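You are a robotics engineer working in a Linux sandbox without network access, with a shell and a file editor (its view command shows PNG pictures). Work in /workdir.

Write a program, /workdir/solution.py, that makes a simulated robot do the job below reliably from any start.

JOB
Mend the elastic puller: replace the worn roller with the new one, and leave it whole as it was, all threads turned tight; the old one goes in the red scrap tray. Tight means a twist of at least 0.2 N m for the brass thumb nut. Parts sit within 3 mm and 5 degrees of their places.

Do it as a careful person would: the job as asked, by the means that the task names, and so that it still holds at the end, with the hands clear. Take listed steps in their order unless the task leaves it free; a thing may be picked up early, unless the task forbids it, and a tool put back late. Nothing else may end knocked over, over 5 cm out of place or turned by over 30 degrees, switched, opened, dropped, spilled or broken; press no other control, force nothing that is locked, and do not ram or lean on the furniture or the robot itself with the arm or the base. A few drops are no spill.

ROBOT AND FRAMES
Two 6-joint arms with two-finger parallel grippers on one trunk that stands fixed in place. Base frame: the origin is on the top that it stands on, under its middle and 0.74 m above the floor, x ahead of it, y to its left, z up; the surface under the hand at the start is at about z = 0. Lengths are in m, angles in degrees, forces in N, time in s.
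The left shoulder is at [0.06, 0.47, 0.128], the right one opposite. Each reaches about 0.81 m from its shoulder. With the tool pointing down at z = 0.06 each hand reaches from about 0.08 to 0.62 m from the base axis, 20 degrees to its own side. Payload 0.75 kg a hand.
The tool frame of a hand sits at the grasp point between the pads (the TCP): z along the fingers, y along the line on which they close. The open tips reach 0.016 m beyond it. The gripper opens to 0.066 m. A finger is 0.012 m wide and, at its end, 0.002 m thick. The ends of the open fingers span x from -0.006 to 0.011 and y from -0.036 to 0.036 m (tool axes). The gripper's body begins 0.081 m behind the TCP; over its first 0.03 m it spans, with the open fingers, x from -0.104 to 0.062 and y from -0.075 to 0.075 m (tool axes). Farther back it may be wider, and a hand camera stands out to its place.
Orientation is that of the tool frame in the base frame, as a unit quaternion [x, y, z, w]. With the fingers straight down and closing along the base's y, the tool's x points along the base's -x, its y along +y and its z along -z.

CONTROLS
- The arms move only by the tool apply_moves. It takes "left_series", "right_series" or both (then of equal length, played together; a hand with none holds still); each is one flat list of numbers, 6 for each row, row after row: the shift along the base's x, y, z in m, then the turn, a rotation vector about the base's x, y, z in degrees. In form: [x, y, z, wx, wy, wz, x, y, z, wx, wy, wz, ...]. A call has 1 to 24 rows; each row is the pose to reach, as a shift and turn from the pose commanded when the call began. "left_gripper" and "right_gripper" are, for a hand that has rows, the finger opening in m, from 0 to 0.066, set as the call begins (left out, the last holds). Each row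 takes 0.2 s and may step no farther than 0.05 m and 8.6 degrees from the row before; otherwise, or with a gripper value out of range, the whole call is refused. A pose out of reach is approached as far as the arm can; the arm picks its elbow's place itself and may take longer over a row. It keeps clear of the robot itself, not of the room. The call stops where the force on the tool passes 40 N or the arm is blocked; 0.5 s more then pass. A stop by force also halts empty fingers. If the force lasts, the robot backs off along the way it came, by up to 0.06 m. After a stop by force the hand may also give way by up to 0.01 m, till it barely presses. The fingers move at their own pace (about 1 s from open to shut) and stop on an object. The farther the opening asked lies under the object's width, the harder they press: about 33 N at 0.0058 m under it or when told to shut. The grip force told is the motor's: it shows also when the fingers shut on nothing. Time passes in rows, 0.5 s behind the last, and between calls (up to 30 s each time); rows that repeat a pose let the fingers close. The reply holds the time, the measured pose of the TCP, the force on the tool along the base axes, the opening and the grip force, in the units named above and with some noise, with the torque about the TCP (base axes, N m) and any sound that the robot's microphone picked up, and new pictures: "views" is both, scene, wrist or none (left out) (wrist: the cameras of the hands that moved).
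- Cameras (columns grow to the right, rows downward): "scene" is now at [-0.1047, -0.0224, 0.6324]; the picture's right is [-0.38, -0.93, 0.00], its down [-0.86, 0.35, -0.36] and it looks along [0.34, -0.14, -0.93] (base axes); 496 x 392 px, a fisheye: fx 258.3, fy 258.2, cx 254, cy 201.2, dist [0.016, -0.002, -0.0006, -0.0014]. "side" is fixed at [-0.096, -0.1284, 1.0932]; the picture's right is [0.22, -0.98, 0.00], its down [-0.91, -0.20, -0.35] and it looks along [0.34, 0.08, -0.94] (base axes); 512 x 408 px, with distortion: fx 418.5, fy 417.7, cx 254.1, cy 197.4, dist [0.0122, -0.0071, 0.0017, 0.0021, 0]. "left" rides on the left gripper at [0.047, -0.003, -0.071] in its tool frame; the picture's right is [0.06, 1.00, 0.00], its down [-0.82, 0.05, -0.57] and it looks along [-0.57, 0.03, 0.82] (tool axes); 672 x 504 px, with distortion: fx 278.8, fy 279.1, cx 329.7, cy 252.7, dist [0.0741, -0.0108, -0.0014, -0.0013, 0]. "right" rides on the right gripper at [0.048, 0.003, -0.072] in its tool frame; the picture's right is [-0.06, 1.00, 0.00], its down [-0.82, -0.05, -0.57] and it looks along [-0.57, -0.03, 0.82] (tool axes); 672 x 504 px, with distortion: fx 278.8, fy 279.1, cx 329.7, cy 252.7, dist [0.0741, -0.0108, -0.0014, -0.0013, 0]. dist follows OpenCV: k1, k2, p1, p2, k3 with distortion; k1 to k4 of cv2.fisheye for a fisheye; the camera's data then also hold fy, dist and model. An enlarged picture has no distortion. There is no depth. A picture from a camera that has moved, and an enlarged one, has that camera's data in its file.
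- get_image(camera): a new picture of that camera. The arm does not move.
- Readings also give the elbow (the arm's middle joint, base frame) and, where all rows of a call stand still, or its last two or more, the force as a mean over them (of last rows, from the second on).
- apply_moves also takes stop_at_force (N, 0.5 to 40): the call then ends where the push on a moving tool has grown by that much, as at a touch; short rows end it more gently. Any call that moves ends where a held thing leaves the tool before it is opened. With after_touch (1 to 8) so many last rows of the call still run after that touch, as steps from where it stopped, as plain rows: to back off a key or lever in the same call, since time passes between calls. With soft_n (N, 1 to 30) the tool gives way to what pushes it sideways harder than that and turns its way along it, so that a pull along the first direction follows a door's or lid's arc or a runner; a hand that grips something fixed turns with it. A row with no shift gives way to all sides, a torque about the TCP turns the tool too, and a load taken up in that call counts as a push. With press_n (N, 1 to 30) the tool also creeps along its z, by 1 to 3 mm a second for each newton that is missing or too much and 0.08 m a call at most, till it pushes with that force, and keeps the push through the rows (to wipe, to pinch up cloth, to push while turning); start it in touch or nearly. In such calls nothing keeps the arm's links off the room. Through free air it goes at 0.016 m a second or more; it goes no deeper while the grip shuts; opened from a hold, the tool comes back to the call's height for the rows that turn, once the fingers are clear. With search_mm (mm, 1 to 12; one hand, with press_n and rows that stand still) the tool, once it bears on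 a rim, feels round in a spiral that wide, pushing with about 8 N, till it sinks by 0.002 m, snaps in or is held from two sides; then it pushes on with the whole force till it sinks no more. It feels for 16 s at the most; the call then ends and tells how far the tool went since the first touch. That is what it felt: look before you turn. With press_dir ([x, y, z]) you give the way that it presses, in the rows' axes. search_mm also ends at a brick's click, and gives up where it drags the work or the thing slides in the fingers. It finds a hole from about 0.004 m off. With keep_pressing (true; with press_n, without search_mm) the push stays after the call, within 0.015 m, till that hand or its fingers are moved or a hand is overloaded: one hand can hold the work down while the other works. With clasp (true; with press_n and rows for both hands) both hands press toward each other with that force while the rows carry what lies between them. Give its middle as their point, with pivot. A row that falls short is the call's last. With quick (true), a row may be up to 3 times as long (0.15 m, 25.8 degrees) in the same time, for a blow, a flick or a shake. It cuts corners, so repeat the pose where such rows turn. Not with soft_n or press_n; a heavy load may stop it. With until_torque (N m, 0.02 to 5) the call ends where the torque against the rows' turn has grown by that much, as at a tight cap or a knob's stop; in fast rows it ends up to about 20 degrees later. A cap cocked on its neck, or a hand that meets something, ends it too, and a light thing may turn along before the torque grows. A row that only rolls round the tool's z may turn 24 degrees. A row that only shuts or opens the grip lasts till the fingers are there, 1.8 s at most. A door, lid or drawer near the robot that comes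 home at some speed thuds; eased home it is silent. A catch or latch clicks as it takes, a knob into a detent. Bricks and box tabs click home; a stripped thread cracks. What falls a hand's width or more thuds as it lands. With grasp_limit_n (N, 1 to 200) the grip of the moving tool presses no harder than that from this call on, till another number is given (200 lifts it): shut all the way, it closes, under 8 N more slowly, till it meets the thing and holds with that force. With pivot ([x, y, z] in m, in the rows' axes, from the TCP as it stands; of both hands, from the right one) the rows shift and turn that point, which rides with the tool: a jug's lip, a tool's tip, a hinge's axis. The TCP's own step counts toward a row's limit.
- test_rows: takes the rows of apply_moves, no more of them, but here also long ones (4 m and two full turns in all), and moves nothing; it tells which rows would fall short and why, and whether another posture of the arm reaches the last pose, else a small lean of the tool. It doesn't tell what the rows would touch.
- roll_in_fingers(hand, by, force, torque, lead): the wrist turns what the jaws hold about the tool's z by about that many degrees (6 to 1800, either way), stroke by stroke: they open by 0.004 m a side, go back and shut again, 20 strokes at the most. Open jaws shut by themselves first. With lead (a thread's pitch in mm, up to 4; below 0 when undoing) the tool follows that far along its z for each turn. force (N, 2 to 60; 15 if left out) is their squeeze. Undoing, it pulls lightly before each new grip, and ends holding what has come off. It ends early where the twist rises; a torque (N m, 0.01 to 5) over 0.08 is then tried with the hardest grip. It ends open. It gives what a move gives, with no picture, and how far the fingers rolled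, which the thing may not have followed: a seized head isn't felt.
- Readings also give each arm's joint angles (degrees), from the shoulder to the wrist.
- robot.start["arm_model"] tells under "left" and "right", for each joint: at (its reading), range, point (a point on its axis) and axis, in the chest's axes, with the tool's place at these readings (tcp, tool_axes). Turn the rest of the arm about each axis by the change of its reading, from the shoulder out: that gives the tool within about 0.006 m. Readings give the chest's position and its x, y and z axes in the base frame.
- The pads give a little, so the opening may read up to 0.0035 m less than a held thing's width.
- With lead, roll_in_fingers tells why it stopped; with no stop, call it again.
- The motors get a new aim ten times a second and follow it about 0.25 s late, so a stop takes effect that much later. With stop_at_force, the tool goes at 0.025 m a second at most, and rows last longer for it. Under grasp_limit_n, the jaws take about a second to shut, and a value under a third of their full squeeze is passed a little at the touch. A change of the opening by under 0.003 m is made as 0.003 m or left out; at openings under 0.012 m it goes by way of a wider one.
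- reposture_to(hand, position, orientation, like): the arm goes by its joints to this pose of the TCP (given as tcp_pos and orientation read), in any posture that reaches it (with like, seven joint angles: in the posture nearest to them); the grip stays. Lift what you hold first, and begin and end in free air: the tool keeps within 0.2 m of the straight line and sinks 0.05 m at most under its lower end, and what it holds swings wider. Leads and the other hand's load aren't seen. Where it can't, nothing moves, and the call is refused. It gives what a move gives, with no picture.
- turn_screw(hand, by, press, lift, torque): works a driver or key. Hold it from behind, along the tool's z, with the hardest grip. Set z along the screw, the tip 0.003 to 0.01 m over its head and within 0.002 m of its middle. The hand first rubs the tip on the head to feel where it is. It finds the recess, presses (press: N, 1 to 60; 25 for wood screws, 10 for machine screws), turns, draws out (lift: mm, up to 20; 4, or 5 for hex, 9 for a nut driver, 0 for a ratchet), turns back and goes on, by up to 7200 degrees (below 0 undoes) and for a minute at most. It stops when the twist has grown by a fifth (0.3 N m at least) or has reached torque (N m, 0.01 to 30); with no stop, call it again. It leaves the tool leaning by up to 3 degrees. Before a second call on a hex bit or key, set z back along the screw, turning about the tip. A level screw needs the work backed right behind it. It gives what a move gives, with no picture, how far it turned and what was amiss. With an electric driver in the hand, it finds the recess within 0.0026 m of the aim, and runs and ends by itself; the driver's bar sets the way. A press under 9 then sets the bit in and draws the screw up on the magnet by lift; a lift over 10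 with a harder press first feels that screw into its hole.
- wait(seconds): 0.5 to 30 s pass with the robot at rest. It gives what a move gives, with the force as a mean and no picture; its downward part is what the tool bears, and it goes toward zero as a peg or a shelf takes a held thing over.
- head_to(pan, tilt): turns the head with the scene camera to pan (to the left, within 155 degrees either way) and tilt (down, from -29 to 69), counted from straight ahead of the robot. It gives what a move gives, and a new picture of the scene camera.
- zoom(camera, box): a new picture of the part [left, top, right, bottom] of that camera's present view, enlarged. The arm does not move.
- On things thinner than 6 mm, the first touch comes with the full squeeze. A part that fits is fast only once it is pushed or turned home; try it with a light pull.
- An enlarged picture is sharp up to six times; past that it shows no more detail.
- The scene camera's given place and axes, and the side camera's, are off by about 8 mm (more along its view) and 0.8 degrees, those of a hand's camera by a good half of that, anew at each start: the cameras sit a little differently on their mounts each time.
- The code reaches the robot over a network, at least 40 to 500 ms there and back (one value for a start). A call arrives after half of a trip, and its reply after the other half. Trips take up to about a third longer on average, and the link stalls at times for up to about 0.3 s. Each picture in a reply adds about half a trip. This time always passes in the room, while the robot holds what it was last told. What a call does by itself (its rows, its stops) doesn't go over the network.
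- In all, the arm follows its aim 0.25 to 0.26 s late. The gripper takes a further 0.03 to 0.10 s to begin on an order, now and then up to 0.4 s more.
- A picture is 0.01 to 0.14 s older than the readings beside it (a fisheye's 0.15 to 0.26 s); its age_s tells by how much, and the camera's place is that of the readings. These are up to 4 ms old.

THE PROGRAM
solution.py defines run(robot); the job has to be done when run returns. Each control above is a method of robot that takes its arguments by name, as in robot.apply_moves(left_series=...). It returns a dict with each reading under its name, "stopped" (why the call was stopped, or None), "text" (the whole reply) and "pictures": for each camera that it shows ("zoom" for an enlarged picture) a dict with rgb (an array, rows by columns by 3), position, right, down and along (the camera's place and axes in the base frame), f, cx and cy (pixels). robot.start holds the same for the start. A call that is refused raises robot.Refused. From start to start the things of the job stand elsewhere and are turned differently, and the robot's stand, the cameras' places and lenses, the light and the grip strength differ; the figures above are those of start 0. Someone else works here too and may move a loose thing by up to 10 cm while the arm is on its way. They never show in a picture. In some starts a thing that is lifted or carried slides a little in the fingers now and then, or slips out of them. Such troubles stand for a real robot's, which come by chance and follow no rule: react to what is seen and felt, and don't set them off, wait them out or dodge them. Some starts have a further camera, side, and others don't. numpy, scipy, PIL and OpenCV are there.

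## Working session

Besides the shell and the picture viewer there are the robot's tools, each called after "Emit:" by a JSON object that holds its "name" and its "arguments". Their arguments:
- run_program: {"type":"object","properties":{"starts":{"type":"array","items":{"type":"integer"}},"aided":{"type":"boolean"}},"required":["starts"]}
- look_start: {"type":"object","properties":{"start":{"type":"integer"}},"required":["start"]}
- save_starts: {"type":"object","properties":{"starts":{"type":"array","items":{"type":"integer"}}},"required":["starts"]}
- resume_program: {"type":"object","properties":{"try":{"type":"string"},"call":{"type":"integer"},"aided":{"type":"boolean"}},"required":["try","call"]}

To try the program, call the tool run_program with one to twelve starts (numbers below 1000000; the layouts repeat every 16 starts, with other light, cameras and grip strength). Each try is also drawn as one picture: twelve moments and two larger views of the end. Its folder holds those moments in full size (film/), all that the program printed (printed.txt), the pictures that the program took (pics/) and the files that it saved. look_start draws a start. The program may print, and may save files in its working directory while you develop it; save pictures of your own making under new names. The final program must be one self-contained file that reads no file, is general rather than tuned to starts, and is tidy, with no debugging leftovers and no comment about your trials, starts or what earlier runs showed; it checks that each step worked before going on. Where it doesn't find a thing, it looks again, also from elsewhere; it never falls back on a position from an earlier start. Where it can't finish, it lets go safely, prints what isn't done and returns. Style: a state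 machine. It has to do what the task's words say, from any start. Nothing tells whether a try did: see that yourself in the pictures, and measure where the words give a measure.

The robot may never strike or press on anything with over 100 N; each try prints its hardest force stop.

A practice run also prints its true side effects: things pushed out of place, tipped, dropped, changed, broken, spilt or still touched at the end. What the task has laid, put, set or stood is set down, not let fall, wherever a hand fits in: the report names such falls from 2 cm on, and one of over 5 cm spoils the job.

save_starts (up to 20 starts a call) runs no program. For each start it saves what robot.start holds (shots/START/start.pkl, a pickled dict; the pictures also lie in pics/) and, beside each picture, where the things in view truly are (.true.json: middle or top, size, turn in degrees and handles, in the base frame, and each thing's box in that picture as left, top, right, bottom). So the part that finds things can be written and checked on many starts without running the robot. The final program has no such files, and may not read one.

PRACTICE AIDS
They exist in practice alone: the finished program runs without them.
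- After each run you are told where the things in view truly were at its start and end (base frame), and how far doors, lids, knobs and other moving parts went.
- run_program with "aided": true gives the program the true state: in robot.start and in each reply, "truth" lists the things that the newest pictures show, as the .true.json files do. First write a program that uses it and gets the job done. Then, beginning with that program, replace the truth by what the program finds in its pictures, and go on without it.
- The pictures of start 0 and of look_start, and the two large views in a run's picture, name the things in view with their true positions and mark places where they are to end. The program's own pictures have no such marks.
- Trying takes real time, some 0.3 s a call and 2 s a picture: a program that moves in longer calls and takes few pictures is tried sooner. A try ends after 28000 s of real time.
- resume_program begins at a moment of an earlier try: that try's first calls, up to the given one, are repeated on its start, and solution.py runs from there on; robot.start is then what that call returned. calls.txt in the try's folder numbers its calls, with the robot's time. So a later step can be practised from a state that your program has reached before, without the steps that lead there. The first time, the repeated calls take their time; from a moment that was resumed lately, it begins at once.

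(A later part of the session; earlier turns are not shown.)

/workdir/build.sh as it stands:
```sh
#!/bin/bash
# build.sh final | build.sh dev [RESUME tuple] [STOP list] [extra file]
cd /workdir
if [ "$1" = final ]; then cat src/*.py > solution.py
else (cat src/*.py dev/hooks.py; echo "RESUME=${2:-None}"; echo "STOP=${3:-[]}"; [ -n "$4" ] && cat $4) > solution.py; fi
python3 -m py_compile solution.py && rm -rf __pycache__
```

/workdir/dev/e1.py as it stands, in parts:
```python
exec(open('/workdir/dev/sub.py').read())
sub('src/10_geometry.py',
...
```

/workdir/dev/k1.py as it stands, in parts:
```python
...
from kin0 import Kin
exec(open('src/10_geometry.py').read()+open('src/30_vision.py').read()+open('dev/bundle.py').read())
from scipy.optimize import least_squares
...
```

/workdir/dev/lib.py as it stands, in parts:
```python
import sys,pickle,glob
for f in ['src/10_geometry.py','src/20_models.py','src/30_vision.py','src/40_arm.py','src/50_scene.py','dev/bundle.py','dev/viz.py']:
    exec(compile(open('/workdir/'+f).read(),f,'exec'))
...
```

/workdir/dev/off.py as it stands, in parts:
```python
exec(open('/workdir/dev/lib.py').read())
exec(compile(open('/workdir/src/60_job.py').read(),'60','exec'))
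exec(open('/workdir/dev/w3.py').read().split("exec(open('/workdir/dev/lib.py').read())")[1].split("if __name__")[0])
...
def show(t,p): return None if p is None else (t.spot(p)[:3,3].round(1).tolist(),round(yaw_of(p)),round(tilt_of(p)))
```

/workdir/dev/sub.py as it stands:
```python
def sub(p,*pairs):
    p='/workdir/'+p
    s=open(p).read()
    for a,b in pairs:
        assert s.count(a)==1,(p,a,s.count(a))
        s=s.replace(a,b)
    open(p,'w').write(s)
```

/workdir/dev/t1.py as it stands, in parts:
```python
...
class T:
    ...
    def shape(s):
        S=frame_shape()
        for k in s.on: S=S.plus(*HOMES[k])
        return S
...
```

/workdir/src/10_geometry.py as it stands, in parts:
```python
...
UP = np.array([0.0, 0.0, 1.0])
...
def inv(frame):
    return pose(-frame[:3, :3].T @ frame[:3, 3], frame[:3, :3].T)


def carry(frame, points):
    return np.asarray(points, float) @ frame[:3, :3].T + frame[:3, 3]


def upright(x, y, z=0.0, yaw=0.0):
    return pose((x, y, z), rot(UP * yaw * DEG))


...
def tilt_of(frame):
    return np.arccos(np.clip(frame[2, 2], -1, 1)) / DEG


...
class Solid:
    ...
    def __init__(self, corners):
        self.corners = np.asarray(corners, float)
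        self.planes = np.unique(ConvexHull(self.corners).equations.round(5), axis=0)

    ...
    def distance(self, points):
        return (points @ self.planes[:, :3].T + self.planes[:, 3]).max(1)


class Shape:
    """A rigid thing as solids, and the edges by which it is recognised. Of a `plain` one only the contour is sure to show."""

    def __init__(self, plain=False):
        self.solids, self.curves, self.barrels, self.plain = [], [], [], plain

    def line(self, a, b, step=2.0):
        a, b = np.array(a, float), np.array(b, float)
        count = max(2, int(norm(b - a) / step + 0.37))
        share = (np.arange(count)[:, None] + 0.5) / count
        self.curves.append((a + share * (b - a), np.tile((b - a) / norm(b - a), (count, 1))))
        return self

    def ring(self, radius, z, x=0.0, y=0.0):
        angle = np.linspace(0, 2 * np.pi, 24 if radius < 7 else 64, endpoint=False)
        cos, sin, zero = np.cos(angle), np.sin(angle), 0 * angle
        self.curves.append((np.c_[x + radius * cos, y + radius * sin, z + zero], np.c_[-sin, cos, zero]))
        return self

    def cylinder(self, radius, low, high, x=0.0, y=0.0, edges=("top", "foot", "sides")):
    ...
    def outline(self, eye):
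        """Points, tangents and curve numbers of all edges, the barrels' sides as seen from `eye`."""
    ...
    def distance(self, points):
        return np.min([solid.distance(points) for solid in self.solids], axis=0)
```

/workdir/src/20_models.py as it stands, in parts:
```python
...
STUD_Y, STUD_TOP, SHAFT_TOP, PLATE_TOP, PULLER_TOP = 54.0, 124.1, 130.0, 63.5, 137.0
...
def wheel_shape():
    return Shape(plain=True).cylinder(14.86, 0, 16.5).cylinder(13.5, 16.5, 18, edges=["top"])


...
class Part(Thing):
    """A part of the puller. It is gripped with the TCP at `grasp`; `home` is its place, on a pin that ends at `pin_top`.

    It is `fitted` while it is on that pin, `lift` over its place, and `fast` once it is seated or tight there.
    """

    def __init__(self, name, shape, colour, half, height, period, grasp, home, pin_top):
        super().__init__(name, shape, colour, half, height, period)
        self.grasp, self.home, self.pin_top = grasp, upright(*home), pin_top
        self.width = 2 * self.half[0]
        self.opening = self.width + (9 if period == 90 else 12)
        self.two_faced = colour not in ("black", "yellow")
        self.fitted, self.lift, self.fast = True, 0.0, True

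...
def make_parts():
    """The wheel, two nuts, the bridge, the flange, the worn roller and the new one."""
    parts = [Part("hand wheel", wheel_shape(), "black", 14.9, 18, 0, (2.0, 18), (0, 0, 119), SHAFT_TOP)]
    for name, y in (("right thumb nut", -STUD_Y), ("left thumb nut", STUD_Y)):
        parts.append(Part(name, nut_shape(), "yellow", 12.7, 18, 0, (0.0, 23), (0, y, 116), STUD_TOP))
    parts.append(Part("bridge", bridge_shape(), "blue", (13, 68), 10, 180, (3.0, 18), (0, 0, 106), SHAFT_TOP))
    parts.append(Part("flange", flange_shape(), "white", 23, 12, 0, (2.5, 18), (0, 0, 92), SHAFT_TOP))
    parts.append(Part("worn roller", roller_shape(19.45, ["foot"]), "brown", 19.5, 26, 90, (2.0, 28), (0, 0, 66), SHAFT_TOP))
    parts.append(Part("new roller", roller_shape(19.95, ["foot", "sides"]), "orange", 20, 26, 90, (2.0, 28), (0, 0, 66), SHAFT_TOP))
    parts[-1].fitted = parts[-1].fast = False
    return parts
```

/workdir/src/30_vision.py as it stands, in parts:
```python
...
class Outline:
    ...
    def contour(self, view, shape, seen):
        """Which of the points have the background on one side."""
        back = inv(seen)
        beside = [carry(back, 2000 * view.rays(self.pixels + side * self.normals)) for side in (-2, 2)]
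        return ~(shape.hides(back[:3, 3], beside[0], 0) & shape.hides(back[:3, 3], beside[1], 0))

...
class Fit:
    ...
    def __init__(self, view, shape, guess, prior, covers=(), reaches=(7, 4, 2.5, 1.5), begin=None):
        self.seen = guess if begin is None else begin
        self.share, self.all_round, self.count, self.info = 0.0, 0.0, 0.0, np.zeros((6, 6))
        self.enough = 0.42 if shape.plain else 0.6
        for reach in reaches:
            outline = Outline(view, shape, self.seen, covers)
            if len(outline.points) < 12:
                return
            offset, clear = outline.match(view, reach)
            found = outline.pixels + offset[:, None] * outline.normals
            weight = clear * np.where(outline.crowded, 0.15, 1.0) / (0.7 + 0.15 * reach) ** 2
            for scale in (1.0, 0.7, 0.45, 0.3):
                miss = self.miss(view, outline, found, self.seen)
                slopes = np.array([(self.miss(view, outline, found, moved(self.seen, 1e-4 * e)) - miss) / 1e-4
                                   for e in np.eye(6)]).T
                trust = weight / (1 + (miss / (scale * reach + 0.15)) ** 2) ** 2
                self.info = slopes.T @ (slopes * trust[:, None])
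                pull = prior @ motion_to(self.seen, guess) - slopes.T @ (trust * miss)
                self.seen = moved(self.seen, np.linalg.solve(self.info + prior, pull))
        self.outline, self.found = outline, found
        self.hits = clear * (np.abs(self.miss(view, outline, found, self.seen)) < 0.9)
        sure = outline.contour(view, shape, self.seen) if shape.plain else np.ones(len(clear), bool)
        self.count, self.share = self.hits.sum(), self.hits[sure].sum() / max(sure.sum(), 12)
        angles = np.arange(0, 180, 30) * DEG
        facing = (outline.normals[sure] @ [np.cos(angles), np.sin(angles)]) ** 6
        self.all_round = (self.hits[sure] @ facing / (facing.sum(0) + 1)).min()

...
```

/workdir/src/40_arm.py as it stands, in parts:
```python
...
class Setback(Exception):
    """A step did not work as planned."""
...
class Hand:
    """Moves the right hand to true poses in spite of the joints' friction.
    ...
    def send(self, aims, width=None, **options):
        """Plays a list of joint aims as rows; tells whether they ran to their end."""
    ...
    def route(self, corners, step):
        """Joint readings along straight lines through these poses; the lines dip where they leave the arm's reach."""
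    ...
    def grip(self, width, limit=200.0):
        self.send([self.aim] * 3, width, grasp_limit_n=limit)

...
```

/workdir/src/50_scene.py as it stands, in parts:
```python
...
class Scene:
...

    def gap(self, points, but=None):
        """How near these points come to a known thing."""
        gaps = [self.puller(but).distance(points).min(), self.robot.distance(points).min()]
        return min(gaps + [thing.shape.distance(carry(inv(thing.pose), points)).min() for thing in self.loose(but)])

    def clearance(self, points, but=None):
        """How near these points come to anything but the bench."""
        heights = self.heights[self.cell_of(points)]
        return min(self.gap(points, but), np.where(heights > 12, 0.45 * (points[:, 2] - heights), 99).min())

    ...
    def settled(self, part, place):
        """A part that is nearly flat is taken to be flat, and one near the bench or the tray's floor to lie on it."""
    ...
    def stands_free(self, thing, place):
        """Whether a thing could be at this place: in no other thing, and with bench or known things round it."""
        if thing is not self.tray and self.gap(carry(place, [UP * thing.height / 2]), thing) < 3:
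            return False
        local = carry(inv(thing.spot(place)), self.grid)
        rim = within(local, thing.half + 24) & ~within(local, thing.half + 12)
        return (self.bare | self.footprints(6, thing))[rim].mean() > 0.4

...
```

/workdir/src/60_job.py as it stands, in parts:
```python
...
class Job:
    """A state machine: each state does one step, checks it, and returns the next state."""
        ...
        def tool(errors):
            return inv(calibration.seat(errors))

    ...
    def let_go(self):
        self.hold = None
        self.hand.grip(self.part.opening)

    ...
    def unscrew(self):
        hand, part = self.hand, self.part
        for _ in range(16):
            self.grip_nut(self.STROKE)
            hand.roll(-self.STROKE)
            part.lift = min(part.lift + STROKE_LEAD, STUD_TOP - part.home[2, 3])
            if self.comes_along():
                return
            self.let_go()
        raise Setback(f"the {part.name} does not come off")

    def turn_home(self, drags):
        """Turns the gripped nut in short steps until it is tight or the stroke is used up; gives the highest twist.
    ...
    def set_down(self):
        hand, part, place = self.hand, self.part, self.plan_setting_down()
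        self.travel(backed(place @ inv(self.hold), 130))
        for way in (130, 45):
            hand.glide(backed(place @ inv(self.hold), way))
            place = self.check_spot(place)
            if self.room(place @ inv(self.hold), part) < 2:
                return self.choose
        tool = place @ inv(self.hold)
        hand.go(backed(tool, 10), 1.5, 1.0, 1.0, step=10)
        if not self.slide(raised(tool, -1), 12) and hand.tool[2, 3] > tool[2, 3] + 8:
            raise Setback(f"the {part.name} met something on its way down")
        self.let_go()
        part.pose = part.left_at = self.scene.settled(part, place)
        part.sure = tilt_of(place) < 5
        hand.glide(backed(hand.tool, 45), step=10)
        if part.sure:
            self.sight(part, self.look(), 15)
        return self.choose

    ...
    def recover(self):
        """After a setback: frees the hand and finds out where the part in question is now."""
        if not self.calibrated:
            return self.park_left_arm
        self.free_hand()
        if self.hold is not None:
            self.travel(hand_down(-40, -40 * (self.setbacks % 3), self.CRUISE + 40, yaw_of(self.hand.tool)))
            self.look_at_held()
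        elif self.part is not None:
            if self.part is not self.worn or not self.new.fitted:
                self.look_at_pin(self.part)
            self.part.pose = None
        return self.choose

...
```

View /tmp/m.png

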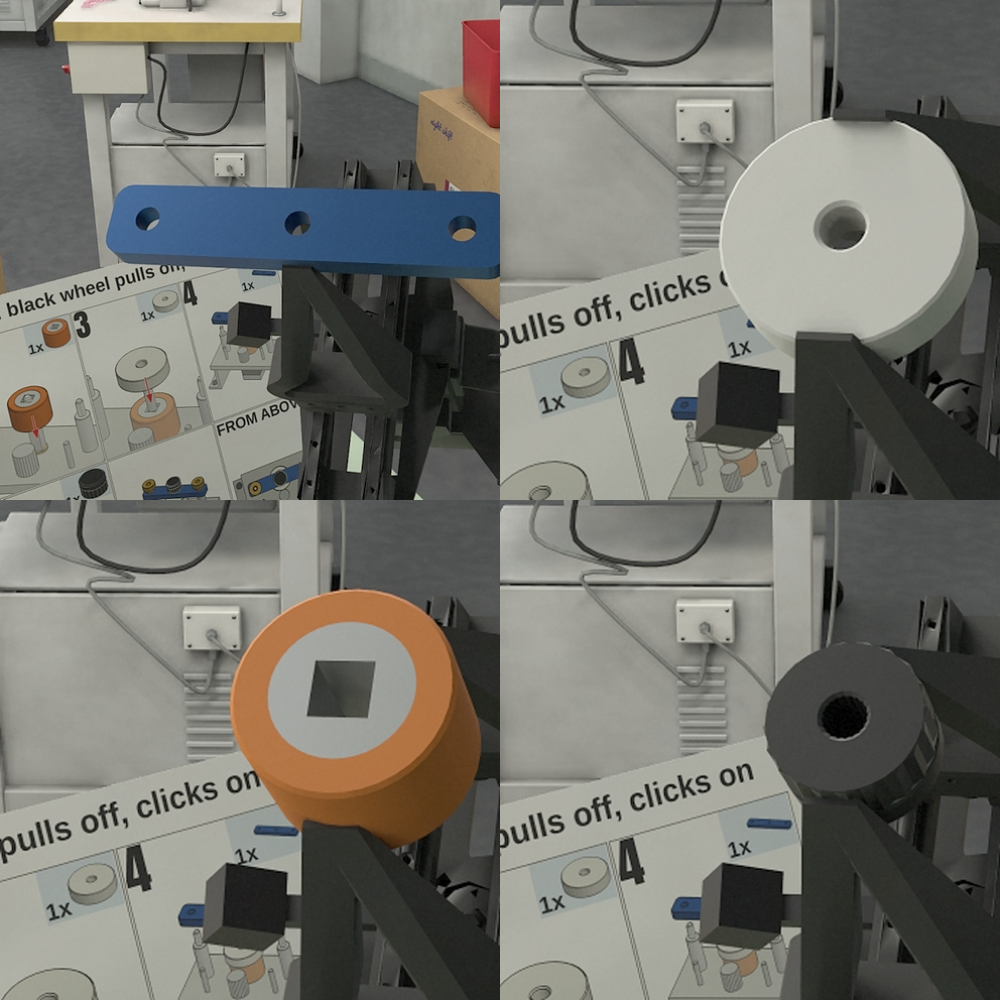

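```bash
cd /workdir; python3 - <<'EOF'
exec(open('/workdir/dev/sub.py').read())
sub('src/10_geometry.py',
('''    """A rigid thing as solids, and the edges by which it is recognised. Of a `plain` one only the contour is sure to show."""
''','''    """A rigid thing as solids, and the edges by which it is recognised.

    Of a `plain` one only the contour is sure to show, and the curves whose numbers are in `marks`.
    """
'''),
('''    def __init__(self, plain=False):
        self.solids, self.curves, self.barrels, self.plain = [], [], [], plain
''','''    def __init__(self, plain=False, marks=()):
        self.solids, self.curves, self.barrels, self.plain, self.marks = [], [], [], plain, marks
'''))
sub('src/20_models.py',
('''    return Shape(plain=True).cylinder(14.86, 0, 16.5)''','''    return Shape(plain=True, marks=[0]).ring(4.3, 0).cylinder(14.86, 0, 16.5)'''),
('''        self.two_faced = colour not in ("black", "yellow")
''',''),
('''    It is `fitted` while it is on that pin, `lift` over its place, and `fast` once it is seated or tight there.
''','''    It is `fitted` while it is on that pin, `lift` over its place, and `fast` once it is seated or tight there.
    A `two_faced` one may go either side up.
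'''),
('''grasp, home, pin_top):
        super''','''grasp, home, pin_top, two_faced=True):
        super'''),
("self.grasp, self.home, self.pin_top = grasp, upright(*home), pin_top","self.grasp, self.home, self.pin_top, self.two_faced = grasp, upright(*home), pin_top, two_faced"),
("(0, 0, 119), SHAFT_TOP)]","(0, 0, 119), SHAFT_TOP, False)]"),
("(0, y, 116), STUD_TOP))","(0, y, 116), STUD_TOP, False))"),
)
sub('src/30_vision.py',
("        sure = outline.contour(view, shape, self.seen) if shape.plain else np.ones(len(clear), bool)\n",
"""        sure = np.ones(len(clear), bool)
        if shape.plain:
            sure = outline.contour(view, shape, self.seen) | np.isin(outline.numbers, shape.marks)
"""))
sub('src/50_scene.py',
('''        if thing is not self.tray and self.gap(carry(place, [UP * thing.height / 2]), thing) < 3:
            return False
''','''        middle = carry(place, [UP * thing.height / 2])
        for other in self.parts if thing is not self.tray else []:
            there = other.home if other.fitted else other.pose
            if other is not thing and there is not None and other.shape.distance(carry(inv(there), middle))[0] < 3:
                return False
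'''),
("in no other thing, and","in no part, and"),
('''    def gap(self, points, but=None):''','''    def gap(self, points, but):'''),
('''    def clearance(self, points, but=None):''','''    def clearance(self, points, but):'''),
)
sub('src/60_job.py',
('''        self.let_go()
        part.pose = part.left_at = self.scene.settled(part, place)
        part.sure = tilt_of(place) < 5
''','''        part.pose = part.left_at = self.scene.settled(part, place)
        part.sure = tilt_of(place) < 5 and tilt_of(self.hold) > 160
        self.let_go()
'''),
('''            if self.part is not self.worn or not self.new.fitted:
''','''            rival = {self.worn: self.new, self.new: self.worn}.get(self.part)
            if rival is None or not rival.fitted:
'''))
EOF
cat > dev/chaos.py <<'EOF'
CH={'left':3}
_travel=Job.travel
def travel(j,goal,height=Job.CRUISE):
    h=j.hand;rng=CH.setdefault('rng',np.random.default_rng(int(os.getcwd().split('start')[-1])+SEED))
    name=j.state.__name__
    if j.hold is None or name not in('set_down','put_on') or not CH['left'] or CH.get('part') is j.part or rng.random()>CHANCE: return _travel(j,goal,height)
    CH['left']-=1;CH['part']=j.part
    def drive(s,route,free=True,**o):
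        del Hand.drive;Hand.drive=keep
        k=int(rng.integers(2,max(3,len(route)-2)))
        s.send(list(route[1:k]-s.bias));print('* CHAOS drop',j.part.name,name,s.tool[:3,3])
        s.send(list(route[k:k+3]-s.bias)or[s.aim],j.part.opening+10);s.grip(0)
        raise Setback('dropped on purpose')
    keep=Hand.drive;Hand.drive=drive
    try: _travel(j,goal,height)
    finally: Hand.drive=keep
Job.travel=travel
SEED,CHANCE=0,0.25
EOF
./build.sh dev None "[]" dev/chaos.py
```

```text
(no output)
```

Emit:
{"name": "run_program", "arguments": {"starts": [200,201,202,203,204,205,206,207,208,209,210,211]}}

```text
start 200: the program ran to its end; ended at 2223 s after 1136 calls; force stops 0; side effects: none; picture: runs/032_start200/film.png
truly, at the start (base frame, m): new roller middle [0.17, -0.001, 0.013], turned -72.0 degrees; side flange middle [0.345, -0.11, 0.098], turned -90.0 degrees; bearing bridge middle [0.345, -0.11, 0.111], turned -90.0 degrees; brass thumb nut middle [0.345, -0.056, 0.125], turned -90.0 degrees; brass thumb nut middle [0.345, -0.164, 0.125], turned -90.0 degrees; hand wheel middle [0.345, -0.11, 0.128], turned -90.0 degrees; worn roller middle [0.345, -0.11, 0.079], turned -90.0 degrees; red scrap tray top [0.196, -0.232, 0.004], turned -169.0 degrees; cartridge heater middle [0.358, 0.425, 0.03], turned -90.0 degrees; cartridge heater middle [0.322, 0.425, 0.03], turned -90.0 degrees; scrap tray middle [0.196, -0.232, 0.015], turned -169.0 degrees; cup die leaflet middle [0.604, 0.285, 0.133], turned -90.0 degrees; elastic puller leaflet middle [0.538, -0.189, 0.133], turned -78.0 degrees; ceramic spacer middle [0.335, 0.16, 0.014], turned -90.0 degrees; ceramic spacer middle [0.28, 0.16, 0.014], turned -90.0 degrees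; insulating plate middle [0.41, 0.125, 0.011], turned -90.0 degrees
truly, at the end (base frame, m): new roller middle [0.345, -0.11, 0.079], turned -90.0 degrees; side flange middle [0.345, -0.11, 0.098], turned -65.0 degrees; bearing bridge middle [0.345, -0.11, 0.111], turned -90.0 degrees; brass thumb nut middle [0.345, -0.056, 0.125], turned 164.0 degrees; brass thumb nut middle [0.345, -0.164, 0.125], turned 140.0 degrees; hand wheel middle [0.345, -0.11, 0.128], turned -24.0 degrees; worn roller middle [0.197, -0.237, 0.017], turned -15.0 degrees; red scrap tray top [0.197, -0.237, 0.004], turned -165.0 degrees; cartridge heater middle [0.358, 0.425, 0.03], turned -90.0 degrees; cartridge heater middle [0.322, 0.425, 0.03], turned -90.0 degrees; cartridge heater middle [0.286, 0.425, 0.03], turned -90.0 degrees; scrap tray middle [0.197, -0.237, 0.015], turned -165.0 degrees; cup die leaflet middle [0.604, 0.285, 0.133], turned -90.0 degrees; elastic puller leaflet middle [0.538, -0.189, 0.133], turned -78.0 degrees; ceramic spacer middle [0.335, 0.16, 0.014], turned -90.0 degrees; ceramic spacer middle [0.28, 0.16, 0.014], turned -90.0 degrees

start 201: the program ran to its end; ended at 3367 s after 1362 calls; force stops 0; side effects: none; picture: runs/032_start201/film.png
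truly, at the start (base frame, m): new roller middle [0.271, 0.027, 0.013], turned 76.0 degrees; side flange middle [0.345, -0.11, 0.098], turned -90.0 degrees; bearing bridge middle [0.345, -0.11, 0.111], turned -90.0 degrees; brass thumb nut middle [0.345, -0.056, 0.125], turned -90.0 degrees; brass thumb nut middle [0.345, -0.164, 0.125], turned -90.0 degrees; hand wheel middle [0.345, -0.11, 0.128], turned -90.0 degrees; worn roller middle [0.345, -0.11, 0.079], turned -90.0 degrees; red scrap tray top [0.195, -0.135, 0.004], turned -162.0 degrees; cartridge heater middle [0.286, 0.425, 0.03], turned -90.0 degrees; cartridge heater middle [0.322, 0.425, 0.03], turned -90.0 degrees; cartridge heater middle [0.358, 0.425, 0.03], turned -90.0 degrees; elastic puller leaflet middle [0.547, -0.304, 0.133], turned -86.0 degrees; scrap tray middle [0.195, -0.135, 0.015], turned -162.0 degrees; cup die leaflet middle [0.604, 0.285, 0.133], turned -90.0 degrees; ceramic spacer middle [0.28, 0.16, 0.014], turned -90.0 degrees; ceramic spacer middle [0.335, 0.16, 0.014], turned -90.0 degrees
truly, at the end (base frame, m): new roller middle [0.289, 0.187, 0.02], turned -16.0 degrees; side flange middle [0.202, -0.259, 0.006], turned -89.0 degrees; bearing bridge middle [0.321, -0.307, 0.005], turned -180.0 degrees; brass thumb nut middle [0.357, -0.247, 0.009], turned -117.0 degrees; brass thumb nut middle [0.238, -0.21, 0.009], turned 10.0 degrees; hand wheel middle [0.286, -0.245, 0.009], turned 180.0 degrees; worn roller middle [0.195, -0.134, 0.017], turned -12.0 degrees; red scrap tray top [0.195, -0.135, 0.004], turned -162.0 degrees; cartridge heater middle [0.286, 0.425, 0.03], turned -90.0 degrees; cartridge heater middle [0.322, 0.425, 0.03], turned -90.0 degrees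; cartridge heater middle [0.358, 0.425, 0.03], turned -90.0 degrees; elastic puller leaflet middle [0.547, -0.304, 0.133], turned -86.0 degrees; scrap tray middle [0.195, -0.135, 0.015], turned -162.0 degrees; ceramic spacer middle [0.259, 0.191, 0.014], turned -73.0 degrees; cup die leaflet middle [0.604, 0.285, 0.133], turned -90.0 degrees; ceramic spacer middle [0.338, 0.165, 0.014], turned -106.0 degrees

start 202: the program ran to its end; ended at 1633 s after 883 calls; force stops 0; side effects: none; picture: runs/032_start202/film.png
truly, at the start (base frame, m): new roller middle [0.302, 0.017, 0.013], turned 67.0 degrees; side flange middle [0.295, -0.11, 0.098], turned -90.0 degrees; bearing bridge middle [0.295, -0.11, 0.111], turned -90.0 degrees; brass thumb nut middle [0.295, -0.056, 0.125], turned -90.0 degrees; brass thumb nut middle [0.295, -0.164, 0.125], turned -90.0 degrees; hand wheel middle [0.295, -0.11, 0.128], turned -90.0 degrees; worn roller middle [0.295, -0.11, 0.079], turned -90.0 degrees; red scrap tray top [0.118, -0.124, 0.004], turned -97.0 degrees; cartridge heater middle [0.308, 0.425, 0.03], turned -90.0 degrees; cartridge heater middle [0.272, 0.425, 0.03], turned -90.0 degrees; cartridge heater middle [0.236, 0.425, 0.03], turned -90.0 degrees; elastic puller leaflet middle [0.48, -0.238, 0.133], turned -95.0 degrees; scrap tray middle [0.118, -0.124, 0.015], turned -97.0 degrees; cup die leaflet middle [0.554, 0.285, 0.133], turned -90.0 degrees; ceramic spacer middle [0.285, 0.16, 0.014], turned -90.0 degrees; ceramic spacer middle [0.23, 0.16, 0.014], turned -90.0 degrees
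truly, at the end (base frame, m): new roller middle [0.295, -0.11, 0.079], turned 0.0 degrees; side flange middle [0.295, -0.11, 0.098], turned -86.0 degrees; bearing bridge middle [0.295, -0.11, 0.111], turned -90.0 degrees; brass thumb nut middle [0.295, -0.056, 0.125], turned 130.0 degrees; brass thumb nut middle [0.295, -0.164, 0.125], turned 39.0 degrees; hand wheel middle [0.295, -0.11, 0.128], turned -91.0 degrees; worn roller middle [0.108, -0.122, 0.017], turned -66.0 degrees; red scrap tray top [0.103, -0.123, 0.004], turned -95.0 degrees; cartridge heater middle [0.308, 0.425, 0.03], turned -90.0 degrees; cartridge heater middle [0.272, 0.425, 0.03], turned -90.0 degrees; cartridge heater middle [0.236, 0.425, 0.03], turned -90.0 degrees; elastic puller leaflet middle [0.48, -0.238, 0.133], turned -95.0 degrees; cup die leaflet middle [0.554, 0.285, 0.133], turned -90.0 degrees; scrap tray middle [0.103, -0.123, 0.015], turned -95.0 degrees; ceramic spacer middle [0.285, 0.16, 0.014], turned -90.0 degrees; ceramic spacer middle [0.23, 0.16, 0.014], turned -90.0 degrees

start 203: the program ran to its end; ended at 5582 s after 1711 calls; force stops 0; side effects: none; picture: runs/032_start203/film.png
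truly, at the start (base frame, m): new roller middle [0.183, -0.017, 0.013], turned -24.0 degrees; side flange middle [0.245, -0.16, 0.098], turned -90.0 degrees; bearing bridge middle [0.245, -0.16, 0.111], turned -90.0 degrees; brass thumb nut middle [0.245, -0.106, 0.125], turned -90.0 degrees; brass thumb nut middle [0.245, -0.214, 0.125], turned -90.0 degrees; hand wheel middle [0.245, -0.16, 0.128], turned -90.0 degrees; worn roller middle [0.245, -0.16, 0.079], turned -90.0 degrees; red scrap tray top [0.079, -0.199, 0.004], turned -93.0 degrees; elastic puller leaflet middle [0.434, -0.33, 0.133], turned -92.0 degrees; cartridge heater middle [0.258, 0.375, 0.03], turned -90.0 degrees; cartridge heater middle [0.222, 0.375, 0.03], turned -90.0 degrees; cartridge heater middle [0.186, 0.375, 0.03], turned -90.0 degrees; cup die leaflet middle [0.504, 0.235, 0.133], turned -90.0 degrees; scrap tray middle [0.079, -0.199, 0.015], turned -93.0 degrees
truly, at the end (base frame, m): new roller middle [0.183, -0.017, 0.013], turned -24.0 degrees; side flange middle [0.245, -0.16, 0.098], turned -90.0 degrees; bearing bridge middle [0.245, -0.16, 0.111], turned -90.0 degrees; brass thumb nut middle [-0.152, -0.227, 0.013], turned 0.0 degrees; brass thumb nut middle [0.15, -0.093, 0.009], turned 127.0 degrees; hand wheel middle [0.221, -0.297, 0.009], turned 105.0 degrees; worn roller middle [0.245, -0.16, 0.079], turned -90.0 degrees; red scrap tray top [-0.153, -0.213, 0.004], turned -109.0 degrees; elastic puller leaflet middle [0.434, -0.33, 0.133], turned -92.0 degrees; cartridge heater middle [0.258, 0.375, 0.03], turned -90.0 degrees; cartridge heater middle [0.222, 0.375, 0.03], turned -90.0 degrees; cartridge heater middle [0.186, 0.375, 0.03], turned -90.0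 degrees; cup die leaflet middle [0.504, 0.235, 0.133], turned -90.0 degrees

start 204: the program ran to its end; ended at 3622 s after 1240 calls; force stops 0; side effects: none; picture: runs/032_start204/film.png
truly, at the start (base frame, m): new roller middle [0.197, -0.062, 0.013], turned 23.0 degrees; side flange middle [0.345, -0.16, 0.098], turned -90.0 degrees; bearing bridge middle [0.345, -0.16, 0.111], turned -90.0 degrees; brass thumb nut middle [0.345, -0.106, 0.125], turned -90.0 degrees; brass thumb nut middle [0.345, -0.214, 0.125], turned -90.0 degrees; hand wheel middle [0.345, -0.16, 0.128], turned -90.0 degrees; worn roller middle [0.345, -0.16, 0.079], turned -90.0 degrees; red scrap tray top [0.218, -0.206, 0.004], turned -20.0 degrees; cartridge heater middle [0.358, 0.375, 0.03], turned -90.0 degrees; cartridge heater middle [0.322, 0.375, 0.03], turned -90.0 degrees; cartridge heater middle [0.286, 0.375, 0.03], turned -90.0 degrees; elastic puller leaflet middle [0.538, -0.262, 0.133], turned -99.0 degrees; scrap tray middle [0.218, -0.206, 0.015], turned -20.0 degrees; cup die leaflet middle [0.604, 0.235, 0.133], turned -90.0 degrees; blue-tipped underwire middle [0.304, 0.833, 0.062], turned -50.0 degrees
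truly, at the end (base frame, m): new roller middle [0.197, -0.062, 0.013], turned 23.0 degrees; side flange middle [0.215, -0.194, 0.01], turned 39.0 degrees; bearing bridge middle [0.39, -0.337, 0.005], turned -114.0 degrees; brass thumb nut middle [0.363, -0.307, 0.009], turned -3.0 degrees; brass thumb nut middle [0.309, -0.293, 0.009], turned -26.0 degrees; hand wheel middle [0.268, -0.378, 0.009], turned 106.0 degrees; worn roller middle [0.345, -0.16, 0.079], turned -90.0 degrees; red scrap tray top [0.218, -0.203, 0.004], turned -19.0 degrees; cartridge heater middle [0.358, 0.375, 0.03], turned -90.0 degrees; cartridge heater middle [0.322, 0.375, 0.03], turned -90.0 degrees; cartridge heater middle [0.286, 0.375, 0.03], turned -90.0 degrees; scrap tray middle [0.218, -0.203, 0.015], turned -19.0 degrees; elastic puller leaflet middle [0.538, -0.262, 0.133], turned -99.0 degrees; cup die leaflet middle [0.604, 0.235, 0.133], turned -90.0 degrees; blue-tipped underwire middle [0.304, 0.833, 0.062], turned -50.0 degrees

start 205: the program ran to its end; ended at 1870 s after 954 calls; force stops 0; side effects: none; picture: runs/032_start205/film.png
truly, at the start (base frame, m): new roller middle [0.2, -0.032, 0.013], turned -114.0 degrees; side flange middle [0.295, -0.11, 0.098], turned -90.0 degrees; bearing bridge middle [0.295, -0.11, 0.111], turned -90.0 degrees; brass thumb nut middle [0.295, -0.056, 0.125], turned -90.0 degrees; brass thumb nut middle [0.295, -0.164, 0.125], turned -90.0 degrees; hand wheel middle [0.295, -0.11, 0.128], turned -90.0 degrees; worn roller middle [0.295, -0.11, 0.079], turned -90.0 degrees; red scrap tray top [0.116, -0.198, 0.004], turned -59.0 degrees; elastic puller leaflet middle [0.464, -0.231, 0.133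], turned -91.0 degrees; cartridge heater middle [0.308, 0.425, 0.03], turned -90.0 degrees; cartridge heater middle [0.272, 0.425, 0.03], turned -90.0 degrees; cartridge heater middle [0.236, 0.425, 0.03], turned -90.0 degrees; cup die leaflet middle [0.554, 0.285, 0.133], turned -90.0 degrees; scrap tray middle [0.116, -0.198, 0.015], turned -59.0 degrees; ceramic spacer middle [0.285, 0.16, 0.014], turned -90.0 degrees; ceramic spacer middle [0.23, 0.16, 0.014], turned -90.0 degrees
truly, at the end (base frame, m): new roller middle [0.295, -0.11, 0.079], turned -1.0 degrees; side flange middle [0.295, -0.11, 0.098], turned 175.0 degrees; bearing bridge middle [0.295, -0.11, 0.111], turned -90.0 degrees; brass thumb nut middle [0.295, -0.056, 0.125], turned 152.0 degrees; brass thumb nut middle [0.295, -0.164, 0.125], turned -146.0 degrees; hand wheel middle [0.295, -0.11, 0.128], turned -150.0 degrees; worn roller middle [0.116, -0.198, 0.017], turned -44.0 degrees; red scrap tray top [0.116, -0.198, 0.004], turned -59.0 degrees; cartridge heater middle [0.308, 0.425, 0.03], turned -90.0 degrees; cartridge heater middle [0.272, 0.425, 0.03], turned -90.0 degrees; cartridge heater middle [0.236, 0.425, 0.03], turned -90.0 degrees; elastic puller leaflet middle [0.464, -0.231, 0.133], turned -91.0 degrees; cup die leaflet middle [0.554, 0.285, 0.133], turned -90.0 degrees; scrap tray middle [0.116, -0.198, 0.015], turned -59.0 degrees; ceramic spacer middle [0.285, 0.16, 0.014], turned -90.0 degrees; ceramic spacer middle [0.23, 0.16, 0.014], turned -90.0 degrees

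start 206: the program ran to its end; ended at 1484 s after 816 calls; force stops 0; side effects: none; picture: runs/032_start206/film.png
truly, at the start (base frame, m): new roller middle [0.245, -0.224, 0.013], turned -55.0 degrees; side flange middle [0.295, -0.11, 0.098], turned -90.0 degrees; bearing bridge middle [0.295, -0.11, 0.111], turned -90.0 degrees; brass thumb nut middle [0.295, -0.056, 0.125], turned -90.0 degrees; brass thumb nut middle [0.295, -0.164, 0.125], turned -90.0 degrees; hand wheel middle [0.295, -0.11, 0.128], turned -90.0 degrees; worn roller middle [0.295, -0.11, 0.079], turned -90.0 degrees; red scrap tray top [0.129, -0.202, 0.004], turned 18.0 degrees; cartridge heater middle [0.308, 0.425, 0.03], turned -90.0 degrees; cartridge heater middle [0.272, 0.425, 0.03], turned -90.0 degrees; cartridge heater middle [0.236, 0.425, 0.03], turned -90.0 degrees; elastic puller leaflet middle [0.531, -0.275, 0.133], turned -81.0 degrees; cup die leaflet middle [0.554, 0.285, 0.133], turned -90.0 degrees; scrap tray middle [0.129, -0.202, 0.015], turned 18.0 degrees; ceramic spacer middle [0.285, 0.16, 0.014], turned -90.0 degrees; ceramic spacer middle [0.23, 0.16, 0.014], turned -90.0 degrees
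truly, at the end (base frame, m): new roller middle [0.295, -0.11, 0.079], turned 90.0 degrees; side flange middle [0.295, -0.11, 0.098], turned -89.0 degrees; bearing bridge middle [0.295, -0.11, 0.111], turned -90.0 degrees; brass thumb nut middle [0.295, -0.056, 0.125], turned 118.0 degrees; brass thumb nut middle [0.295, -0.164, 0.125], turned 129.0 degrees; hand wheel middle [0.295, -0.11, 0.128], turned -88.0 degrees; worn roller middle [0.129, -0.202, 0.017], turned -12.0 degrees; red scrap tray top [0.129, -0.202, 0.004], turned 18.0 degrees; cartridge heater middle [0.308, 0.425, 0.03], turned -90.0 degrees; cartridge heater middle [0.272, 0.425, 0.03], turned -90.0 degrees; cartridge heater middle [0.236, 0.425, 0.03], turned -90.0 degrees; elastic puller leaflet middle [0.531, -0.275, 0.133], turned -81.0 degrees; scrap tray middle [0.129, -0.202, 0.015], turned 18.0 degrees; cup die leaflet middle [0.554, 0.285, 0.133], turned -90.0 degrees; ceramic spacer middle [0.285, 0.16, 0.014], turned -90.0 degrees; ceramic spacer middle [0.23, 0.16, 0.014], turned -90.0 degrees

start 207: the program ran to its end; ended at 1489 s after 817 calls; force stops 0; side effects: none; picture: runs/032_start207/film.png
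truly, at the start (base frame, m): new roller middle [0.26, 0.03, 0.013], turned -92.0 degrees; side flange middle [0.295, -0.11, 0.098], turned -90.0 degrees; bearing bridge middle [0.295, -0.11, 0.111], turned -90.0 degrees; brass thumb nut middle [0.295, -0.056, 0.125], turned -90.0 degrees; brass thumb nut middle [0.295, -0.164, 0.125], turned -90.0 degrees; hand wheel middle [0.295, -0.11, 0.128], turned -90.0 degrees; worn roller middle [0.295, -0.11, 0.079], turned -90.0 degrees; red scrap tray top [0.162, -0.19, 0.004], turned -77.0 degrees; elastic puller leaflet middle [0.471, -0.293, 0.133], turned -83.0 degrees; cartridge heater middle [0.308, 0.425, 0.03], turned -90.0 degrees; cartridge heater middle [0.272, 0.425, 0.03], turned -90.0 degrees; cartridge heater middle [0.236, 0.425, 0.03], turned -90.0 degrees; cup die leaflet middle [0.554, 0.285, 0.133], turned -90.0 degrees; scrap tray middle [0.162, -0.19, 0.015], turned -77.0 degrees; ceramic spacer middle [0.285, 0.16, 0.014], turned -90.0 degrees; ceramic spacer middle [0.23, 0.16, 0.014], turned -90.0 degrees
truly, at the end (base frame, m): new roller middle [0.295, -0.11, 0.079], turned -180.0 degrees; side flange middle [0.295, -0.11, 0.098], turned -78.0 degrees; bearing bridge middle [0.295, -0.11, 0.111], turned -90.0 degrees; brass thumb nut middle [0.295, -0.056, 0.125], turned 129.0 degrees; brass thumb nut middle [0.295, -0.164, 0.125], turned 140.0 degrees; hand wheel middle [0.295, -0.11, 0.128], turned -76.0 degrees; worn roller middle [0.162, -0.189, 0.017], turned -48.0 degrees; red scrap tray top [0.162, -0.19, 0.004], turned -77.0 degrees; cartridge heater middle [0.308, 0.425, 0.03], turned -90.0 degrees; cartridge heater middle [0.272, 0.425, 0.03], turned -90.0 degrees; elastic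 puller leaflet middle [0.471, -0.293, 0.133], turned -83.0 degrees; cartridge heater middle [0.236, 0.425, 0.03], turned -90.0 degrees; cup die leaflet middle [0.554, 0.285, 0.133], turned -90.0 degrees; scrap tray middle [0.162, -0.19, 0.015], turned -77.0 degrees; ceramic spacer middle [0.285, 0.16, 0.014], turned -90.0 degrees; ceramic spacer middle [0.23, 0.16, 0.014], turned -90.0 degrees

start 208: the program ran to its end; ended at 2644 s after 1255 calls; force stops 0; side effects: none; picture: runs/032_start208/film.png
truly, at the start (base frame, m): new roller middle [0.282, 0.016, 0.013], turned 30.0 degrees; side flange middle [0.295, -0.11, 0.098], turned -90.0 degrees; bearing bridge middle [0.295, -0.11, 0.111], turned -90.0 degrees; brass thumb nut middle [0.295, -0.056, 0.125], turned -90.0 degrees; brass thumb nut middle [0.295, -0.164, 0.125], turned -90.0 degrees; hand wheel middle [0.295, -0.11, 0.128], turned -90.0 degrees; worn roller middle [0.295, -0.11, 0.079], turned -90.0 degrees; red scrap tray top [0.156, -0.19, 0.004], turned 148.0 degrees; cartridge heater middle [0.308, 0.425, 0.03], turned -90.0 degrees; cartridge heater middle [0.272, 0.425, 0.03], turned -90.0 degrees; cartridge heater middle [0.236, 0.425, 0.03], turned -90.0 degrees; cup die leaflet middle [0.554, 0.285, 0.133], turned -90.0 degrees; elastic puller leaflet middle [0.519, -0.174, 0.133], turned -96.0 degrees; scrap tray middle [0.156, -0.19, 0.015], turned 148.0 degrees; ceramic spacer middle [0.285, 0.16, 0.014], turned -90.0 degrees; ceramic spacer middle [0.23, 0.16, 0.014], turned -90.0 degrees
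truly, at the end (base frame, m): new roller middle [0.295, -0.11, 0.079], turned 0.0 degrees; side flange middle [0.295, -0.11, 0.098], turned -57.0 degrees; bearing bridge middle [0.295, -0.11, 0.111], turned -90.0 degrees; brass thumb nut middle [0.295, -0.056, 0.125], turned 93.0 degrees; brass thumb nut middle [0.295, -0.164, 0.125], turned -13.0 degrees; hand wheel middle [0.295, -0.11, 0.128], turned -90.0 degrees; worn roller middle [0.156, -0.19, 0.017], turned -46.0 degrees; red scrap tray top [0.156, -0.19, 0.004], turned 148.0 degrees; cartridge heater middle [0.308, 0.425, 0.03], turned -90.0 degrees; cartridge heater middle [0.272, 0.425, 0.03], turned -90.0 degrees; cartridge heater middle [0.236, 0.425, 0.03], turned -90.0 degrees; cup die leaflet middle [0.554, 0.285, 0.133], turned -90.0 degrees; scrap tray middle [0.156, -0.19, 0.015], turned 148.0 degrees; elastic puller leaflet middle [0.519, -0.174, 0.133], turned -96.0 degrees; ceramic spacer middle [0.285, 0.16, 0.014], turned -90.0 degrees; ceramic spacer middle [0.23, 0.16, 0.014], turned -90.0 degrees

start 209: the program ran to its end; ended at 5417 s after 1955 calls; force stops 0; side effects: none; picture: runs/032_start209/film.png
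truly, at the start (base frame, m): new roller middle [0.345, 0.016, 0.013], turned -22.0 degrees; side flange middle [0.295, -0.11, 0.098], turned -90.0 degrees; bearing bridge middle [0.295, -0.11, 0.111], turned -90.0 degrees; brass thumb nut middle [0.295, -0.056, 0.125], turned -90.0 degrees; brass thumb nut middle [0.295, -0.164, 0.125], turned -90.0 degrees; hand wheel middle [0.295, -0.11, 0.128], turned -90.0 degrees; worn roller middle [0.295, -0.11, 0.079], turned -90.0 degrees; red scrap tray top [0.172, -0.095, 0.004], turned 27.0 degrees; cartridge heater middle [0.308, 0.425, 0.03], turned -90.0 degrees; cartridge heater middle [0.272, 0.425, 0.03], turned -90.0 degrees; elastic puller leaflet middle [0.521, -0.273, 0.133], turned -93.0 degrees; cartridge heater middle [0.236, 0.425, 0.03], turned -90.0 degrees; cup die leaflet middle [0.554, 0.285, 0.133], turned -90.0 degrees; scrap tray middle [0.172, -0.095, 0.015], turned 27.0 degrees; ceramic spacer middle [0.285, 0.16, 0.014], turned -90.0 degrees; ceramic spacer middle [0.23, 0.16, 0.014], turned -90.0 degrees
truly, at the end (base frame, m): new roller middle [0.295, -0.11, 0.079], turned 0.0 degrees; side flange middle [0.295, -0.11, 0.098], turned -74.0 degrees; bearing bridge middle [0.295, -0.11, 0.111], turned -90.0 degrees; brass thumb nut middle [0.271, -0.248, 0.012], turned 47.0 degrees; brass thumb nut middle [0.295, -0.164, 0.125], turned -80.0 degrees; hand wheel middle [0.201, -0.185, 0.009], turned 30.0 degrees; worn roller middle [0.17, -0.098, 0.017], turned 5.0 degrees; red scrap tray top [0.17, -0.092, 0.004], turned 30.0 degrees; cartridge heater middle [0.308, 0.425, 0.03], turned -90.0 degrees; cartridge heater middle [0.272, 0.425, 0.03], turned -90.0 degrees; cartridge heater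 middle [0.236, 0.425, 0.03], turned -90.0 degrees; cup die leaflet middle [0.554, 0.285, 0.133], turned -90.0 degrees; elastic puller leaflet middle [0.521, -0.273, 0.133], turned -93.0 degrees; scrap tray middle [0.17, -0.092, 0.015], turned 30.0 degrees; ceramic spacer middle [0.285, 0.16, 0.014], turned -90.0 degrees; ceramic spacer middle [0.23, 0.16, 0.014], turned -90.0 degrees

start 210: the program ran to its end; ended at 2921 s after 1331 calls; force stops 0; side effects: none; picture: runs/032_start210/film.png
truly, at the start (base frame, m): new roller middle [0.414, -0.105, 0.013], turned -99.0 degrees; side flange middle [0.345, -0.16, 0.098], turned -90.0 degrees; bearing bridge middle [0.345, -0.16, 0.111], turned -90.0 degrees; brass thumb nut middle [0.345, -0.106, 0.125], turned -90.0 degrees; brass thumb nut middle [0.345, -0.214, 0.125], turned -90.0 degrees; hand wheel middle [0.345, -0.16, 0.128], turned -90.0 degrees; worn roller middle [0.345, -0.16, 0.079], turned -90.0 degrees; red scrap tray top [0.21, -0.151, 0.004], turned 149.0 degrees; cartridge heater middle [0.286, 0.375, 0.03], turned -90.0 degrees; cartridge heater middle [0.322, 0.375, 0.03], turned -90.0 degrees; cartridge heater middle [0.358, 0.375, 0.03], turned -90.0 degrees; scrap tray middle [0.21, -0.151, 0.015], turned 149.0 degrees; elastic puller leaflet middle [0.599, -0.325, 0.133], turned -94.0 degrees; blue-tipped underwire middle [0.303, 0.833, 0.062], turned -50.0 degrees; cup die leaflet middle [0.604, 0.235, 0.133], turned -90.0 degrees
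truly, at the end (base frame, m): new roller middle [0.345, -0.16, 0.079], turned 2.0 degrees; side flange middle [0.345, -0.16, 0.098], turned -124.0 degrees; bearing bridge middle [0.345, -0.16, 0.111], turned -90.0 degrees; brass thumb nut middle [0.345, -0.106, 0.125], turned -132.0 degrees; brass thumb nut middle [0.345, -0.214, 0.125], turned -117.0 degrees; hand wheel middle [0.345, -0.16, 0.128], turned -165.0 degrees; worn roller middle [0.21, -0.15, 0.017], turned -60.0 degrees; red scrap tray top [0.21, -0.15, 0.004], turned 149.0 degrees; cartridge heater middle [0.286, 0.375, 0.03], turned -90.0 degrees; cartridge heater middle [0.322, 0.375, 0.03], turned -90.0 degrees; cartridge heater middle [0.358, 0.375, 0.03], turned -90.0 degrees; scrap tray middle [0.21, -0.15, 0.015], turned 149.0 degrees; elastic puller leaflet middle [0.599, -0.325, 0.133], turned -94.0 degrees; blue-tipped underwire middle [0.303, 0.833, 0.062], turned -50.0 degrees; cup die leaflet middle [0.604, 0.235, 0.133], turned -90.0 degrees

start 211: the program ran to its end; ended at 1939 s after 994 calls; force stops 0; side effects: none; picture: runs/032_start211/film.png
truly, at the start (base frame, m): new roller middle [0.25, -0.121, 0.013], turned -29.0 degrees; side flange middle [0.345, -0.11, 0.098], turned -90.0 degrees; bearing bridge middle [0.345, -0.11, 0.111], turned -90.0 degrees; brass thumb nut middle [0.345, -0.056, 0.125], turned -90.0 degrees; brass thumb nut middle [0.345, -0.164, 0.125], turned -90.0 degrees; hand wheel middle [0.345, -0.11, 0.128], turned -90.0 degrees; worn roller middle [0.345, -0.11, 0.079], turned -90.0 degrees; red scrap tray top [0.378, -0.305, 0.004], turned 67.0 degrees; cartridge heater middle [0.286, 0.425, 0.03], turned -90.0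 degrees; cartridge heater middle [0.322, 0.425, 0.03], turned -90.0 degrees; cartridge heater middle [0.358, 0.425, 0.03], turned -90.0 degrees; scrap tray middle [0.378, -0.305, 0.015], turned 67.0 degrees; elastic puller leaflet middle [0.605, -0.264, 0.133], turned -90.0 degrees; cup die leaflet middle [0.604, 0.285, 0.133], turned -90.0 degrees; ceramic spacer middle [0.28, 0.16, 0.014], turned -90.0 degrees; ceramic spacer middle [0.335, 0.16, 0.014], turned -90.0 degrees
truly, at the end (base frame, m): new roller middle [0.345, -0.11, 0.079], turned 180.0 degrees; side flange middle [0.345, -0.11, 0.098], turned 170.0 degrees; bearing bridge middle [0.345, -0.11, 0.111], turned -90.0 degrees; brass thumb nut middle [0.345, -0.056, 0.125], turned -4.0 degrees; brass thumb nut middle [0.345, -0.164, 0.125], turned 176.0 degrees; hand wheel middle [0.345, -0.11, 0.128], turned 136.0 degrees; worn roller middle [0.379, -0.305, 0.017], turned -98.0 degrees; red scrap tray top [0.379, -0.305, 0.004], turned 67.0 degrees; cartridge heater middle [0.286, 0.425, 0.03], turned -90.0 degrees; cartridge heater middle [0.322, 0.425, 0.03], turned -90.0 degrees; cartridge heater middle [0.358, 0.425, 0.03], turned -90.0 degrees; scrap tray middle [0.379, -0.305, 0.015], turned 67.0 degrees; elastic puller leaflet middle [0.605, -0.264, 0.133], turned -90.0 degrees; cup die leaflet middle [0.604, 0.285, 0.133], turned -90.0 degrees; ceramic spacer middle [0.28, 0.16, 0.014], turned -90.0 degrees; ceramic spacer middle [0.335, 0.16, 0.014], turned -90.0 degrees
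```

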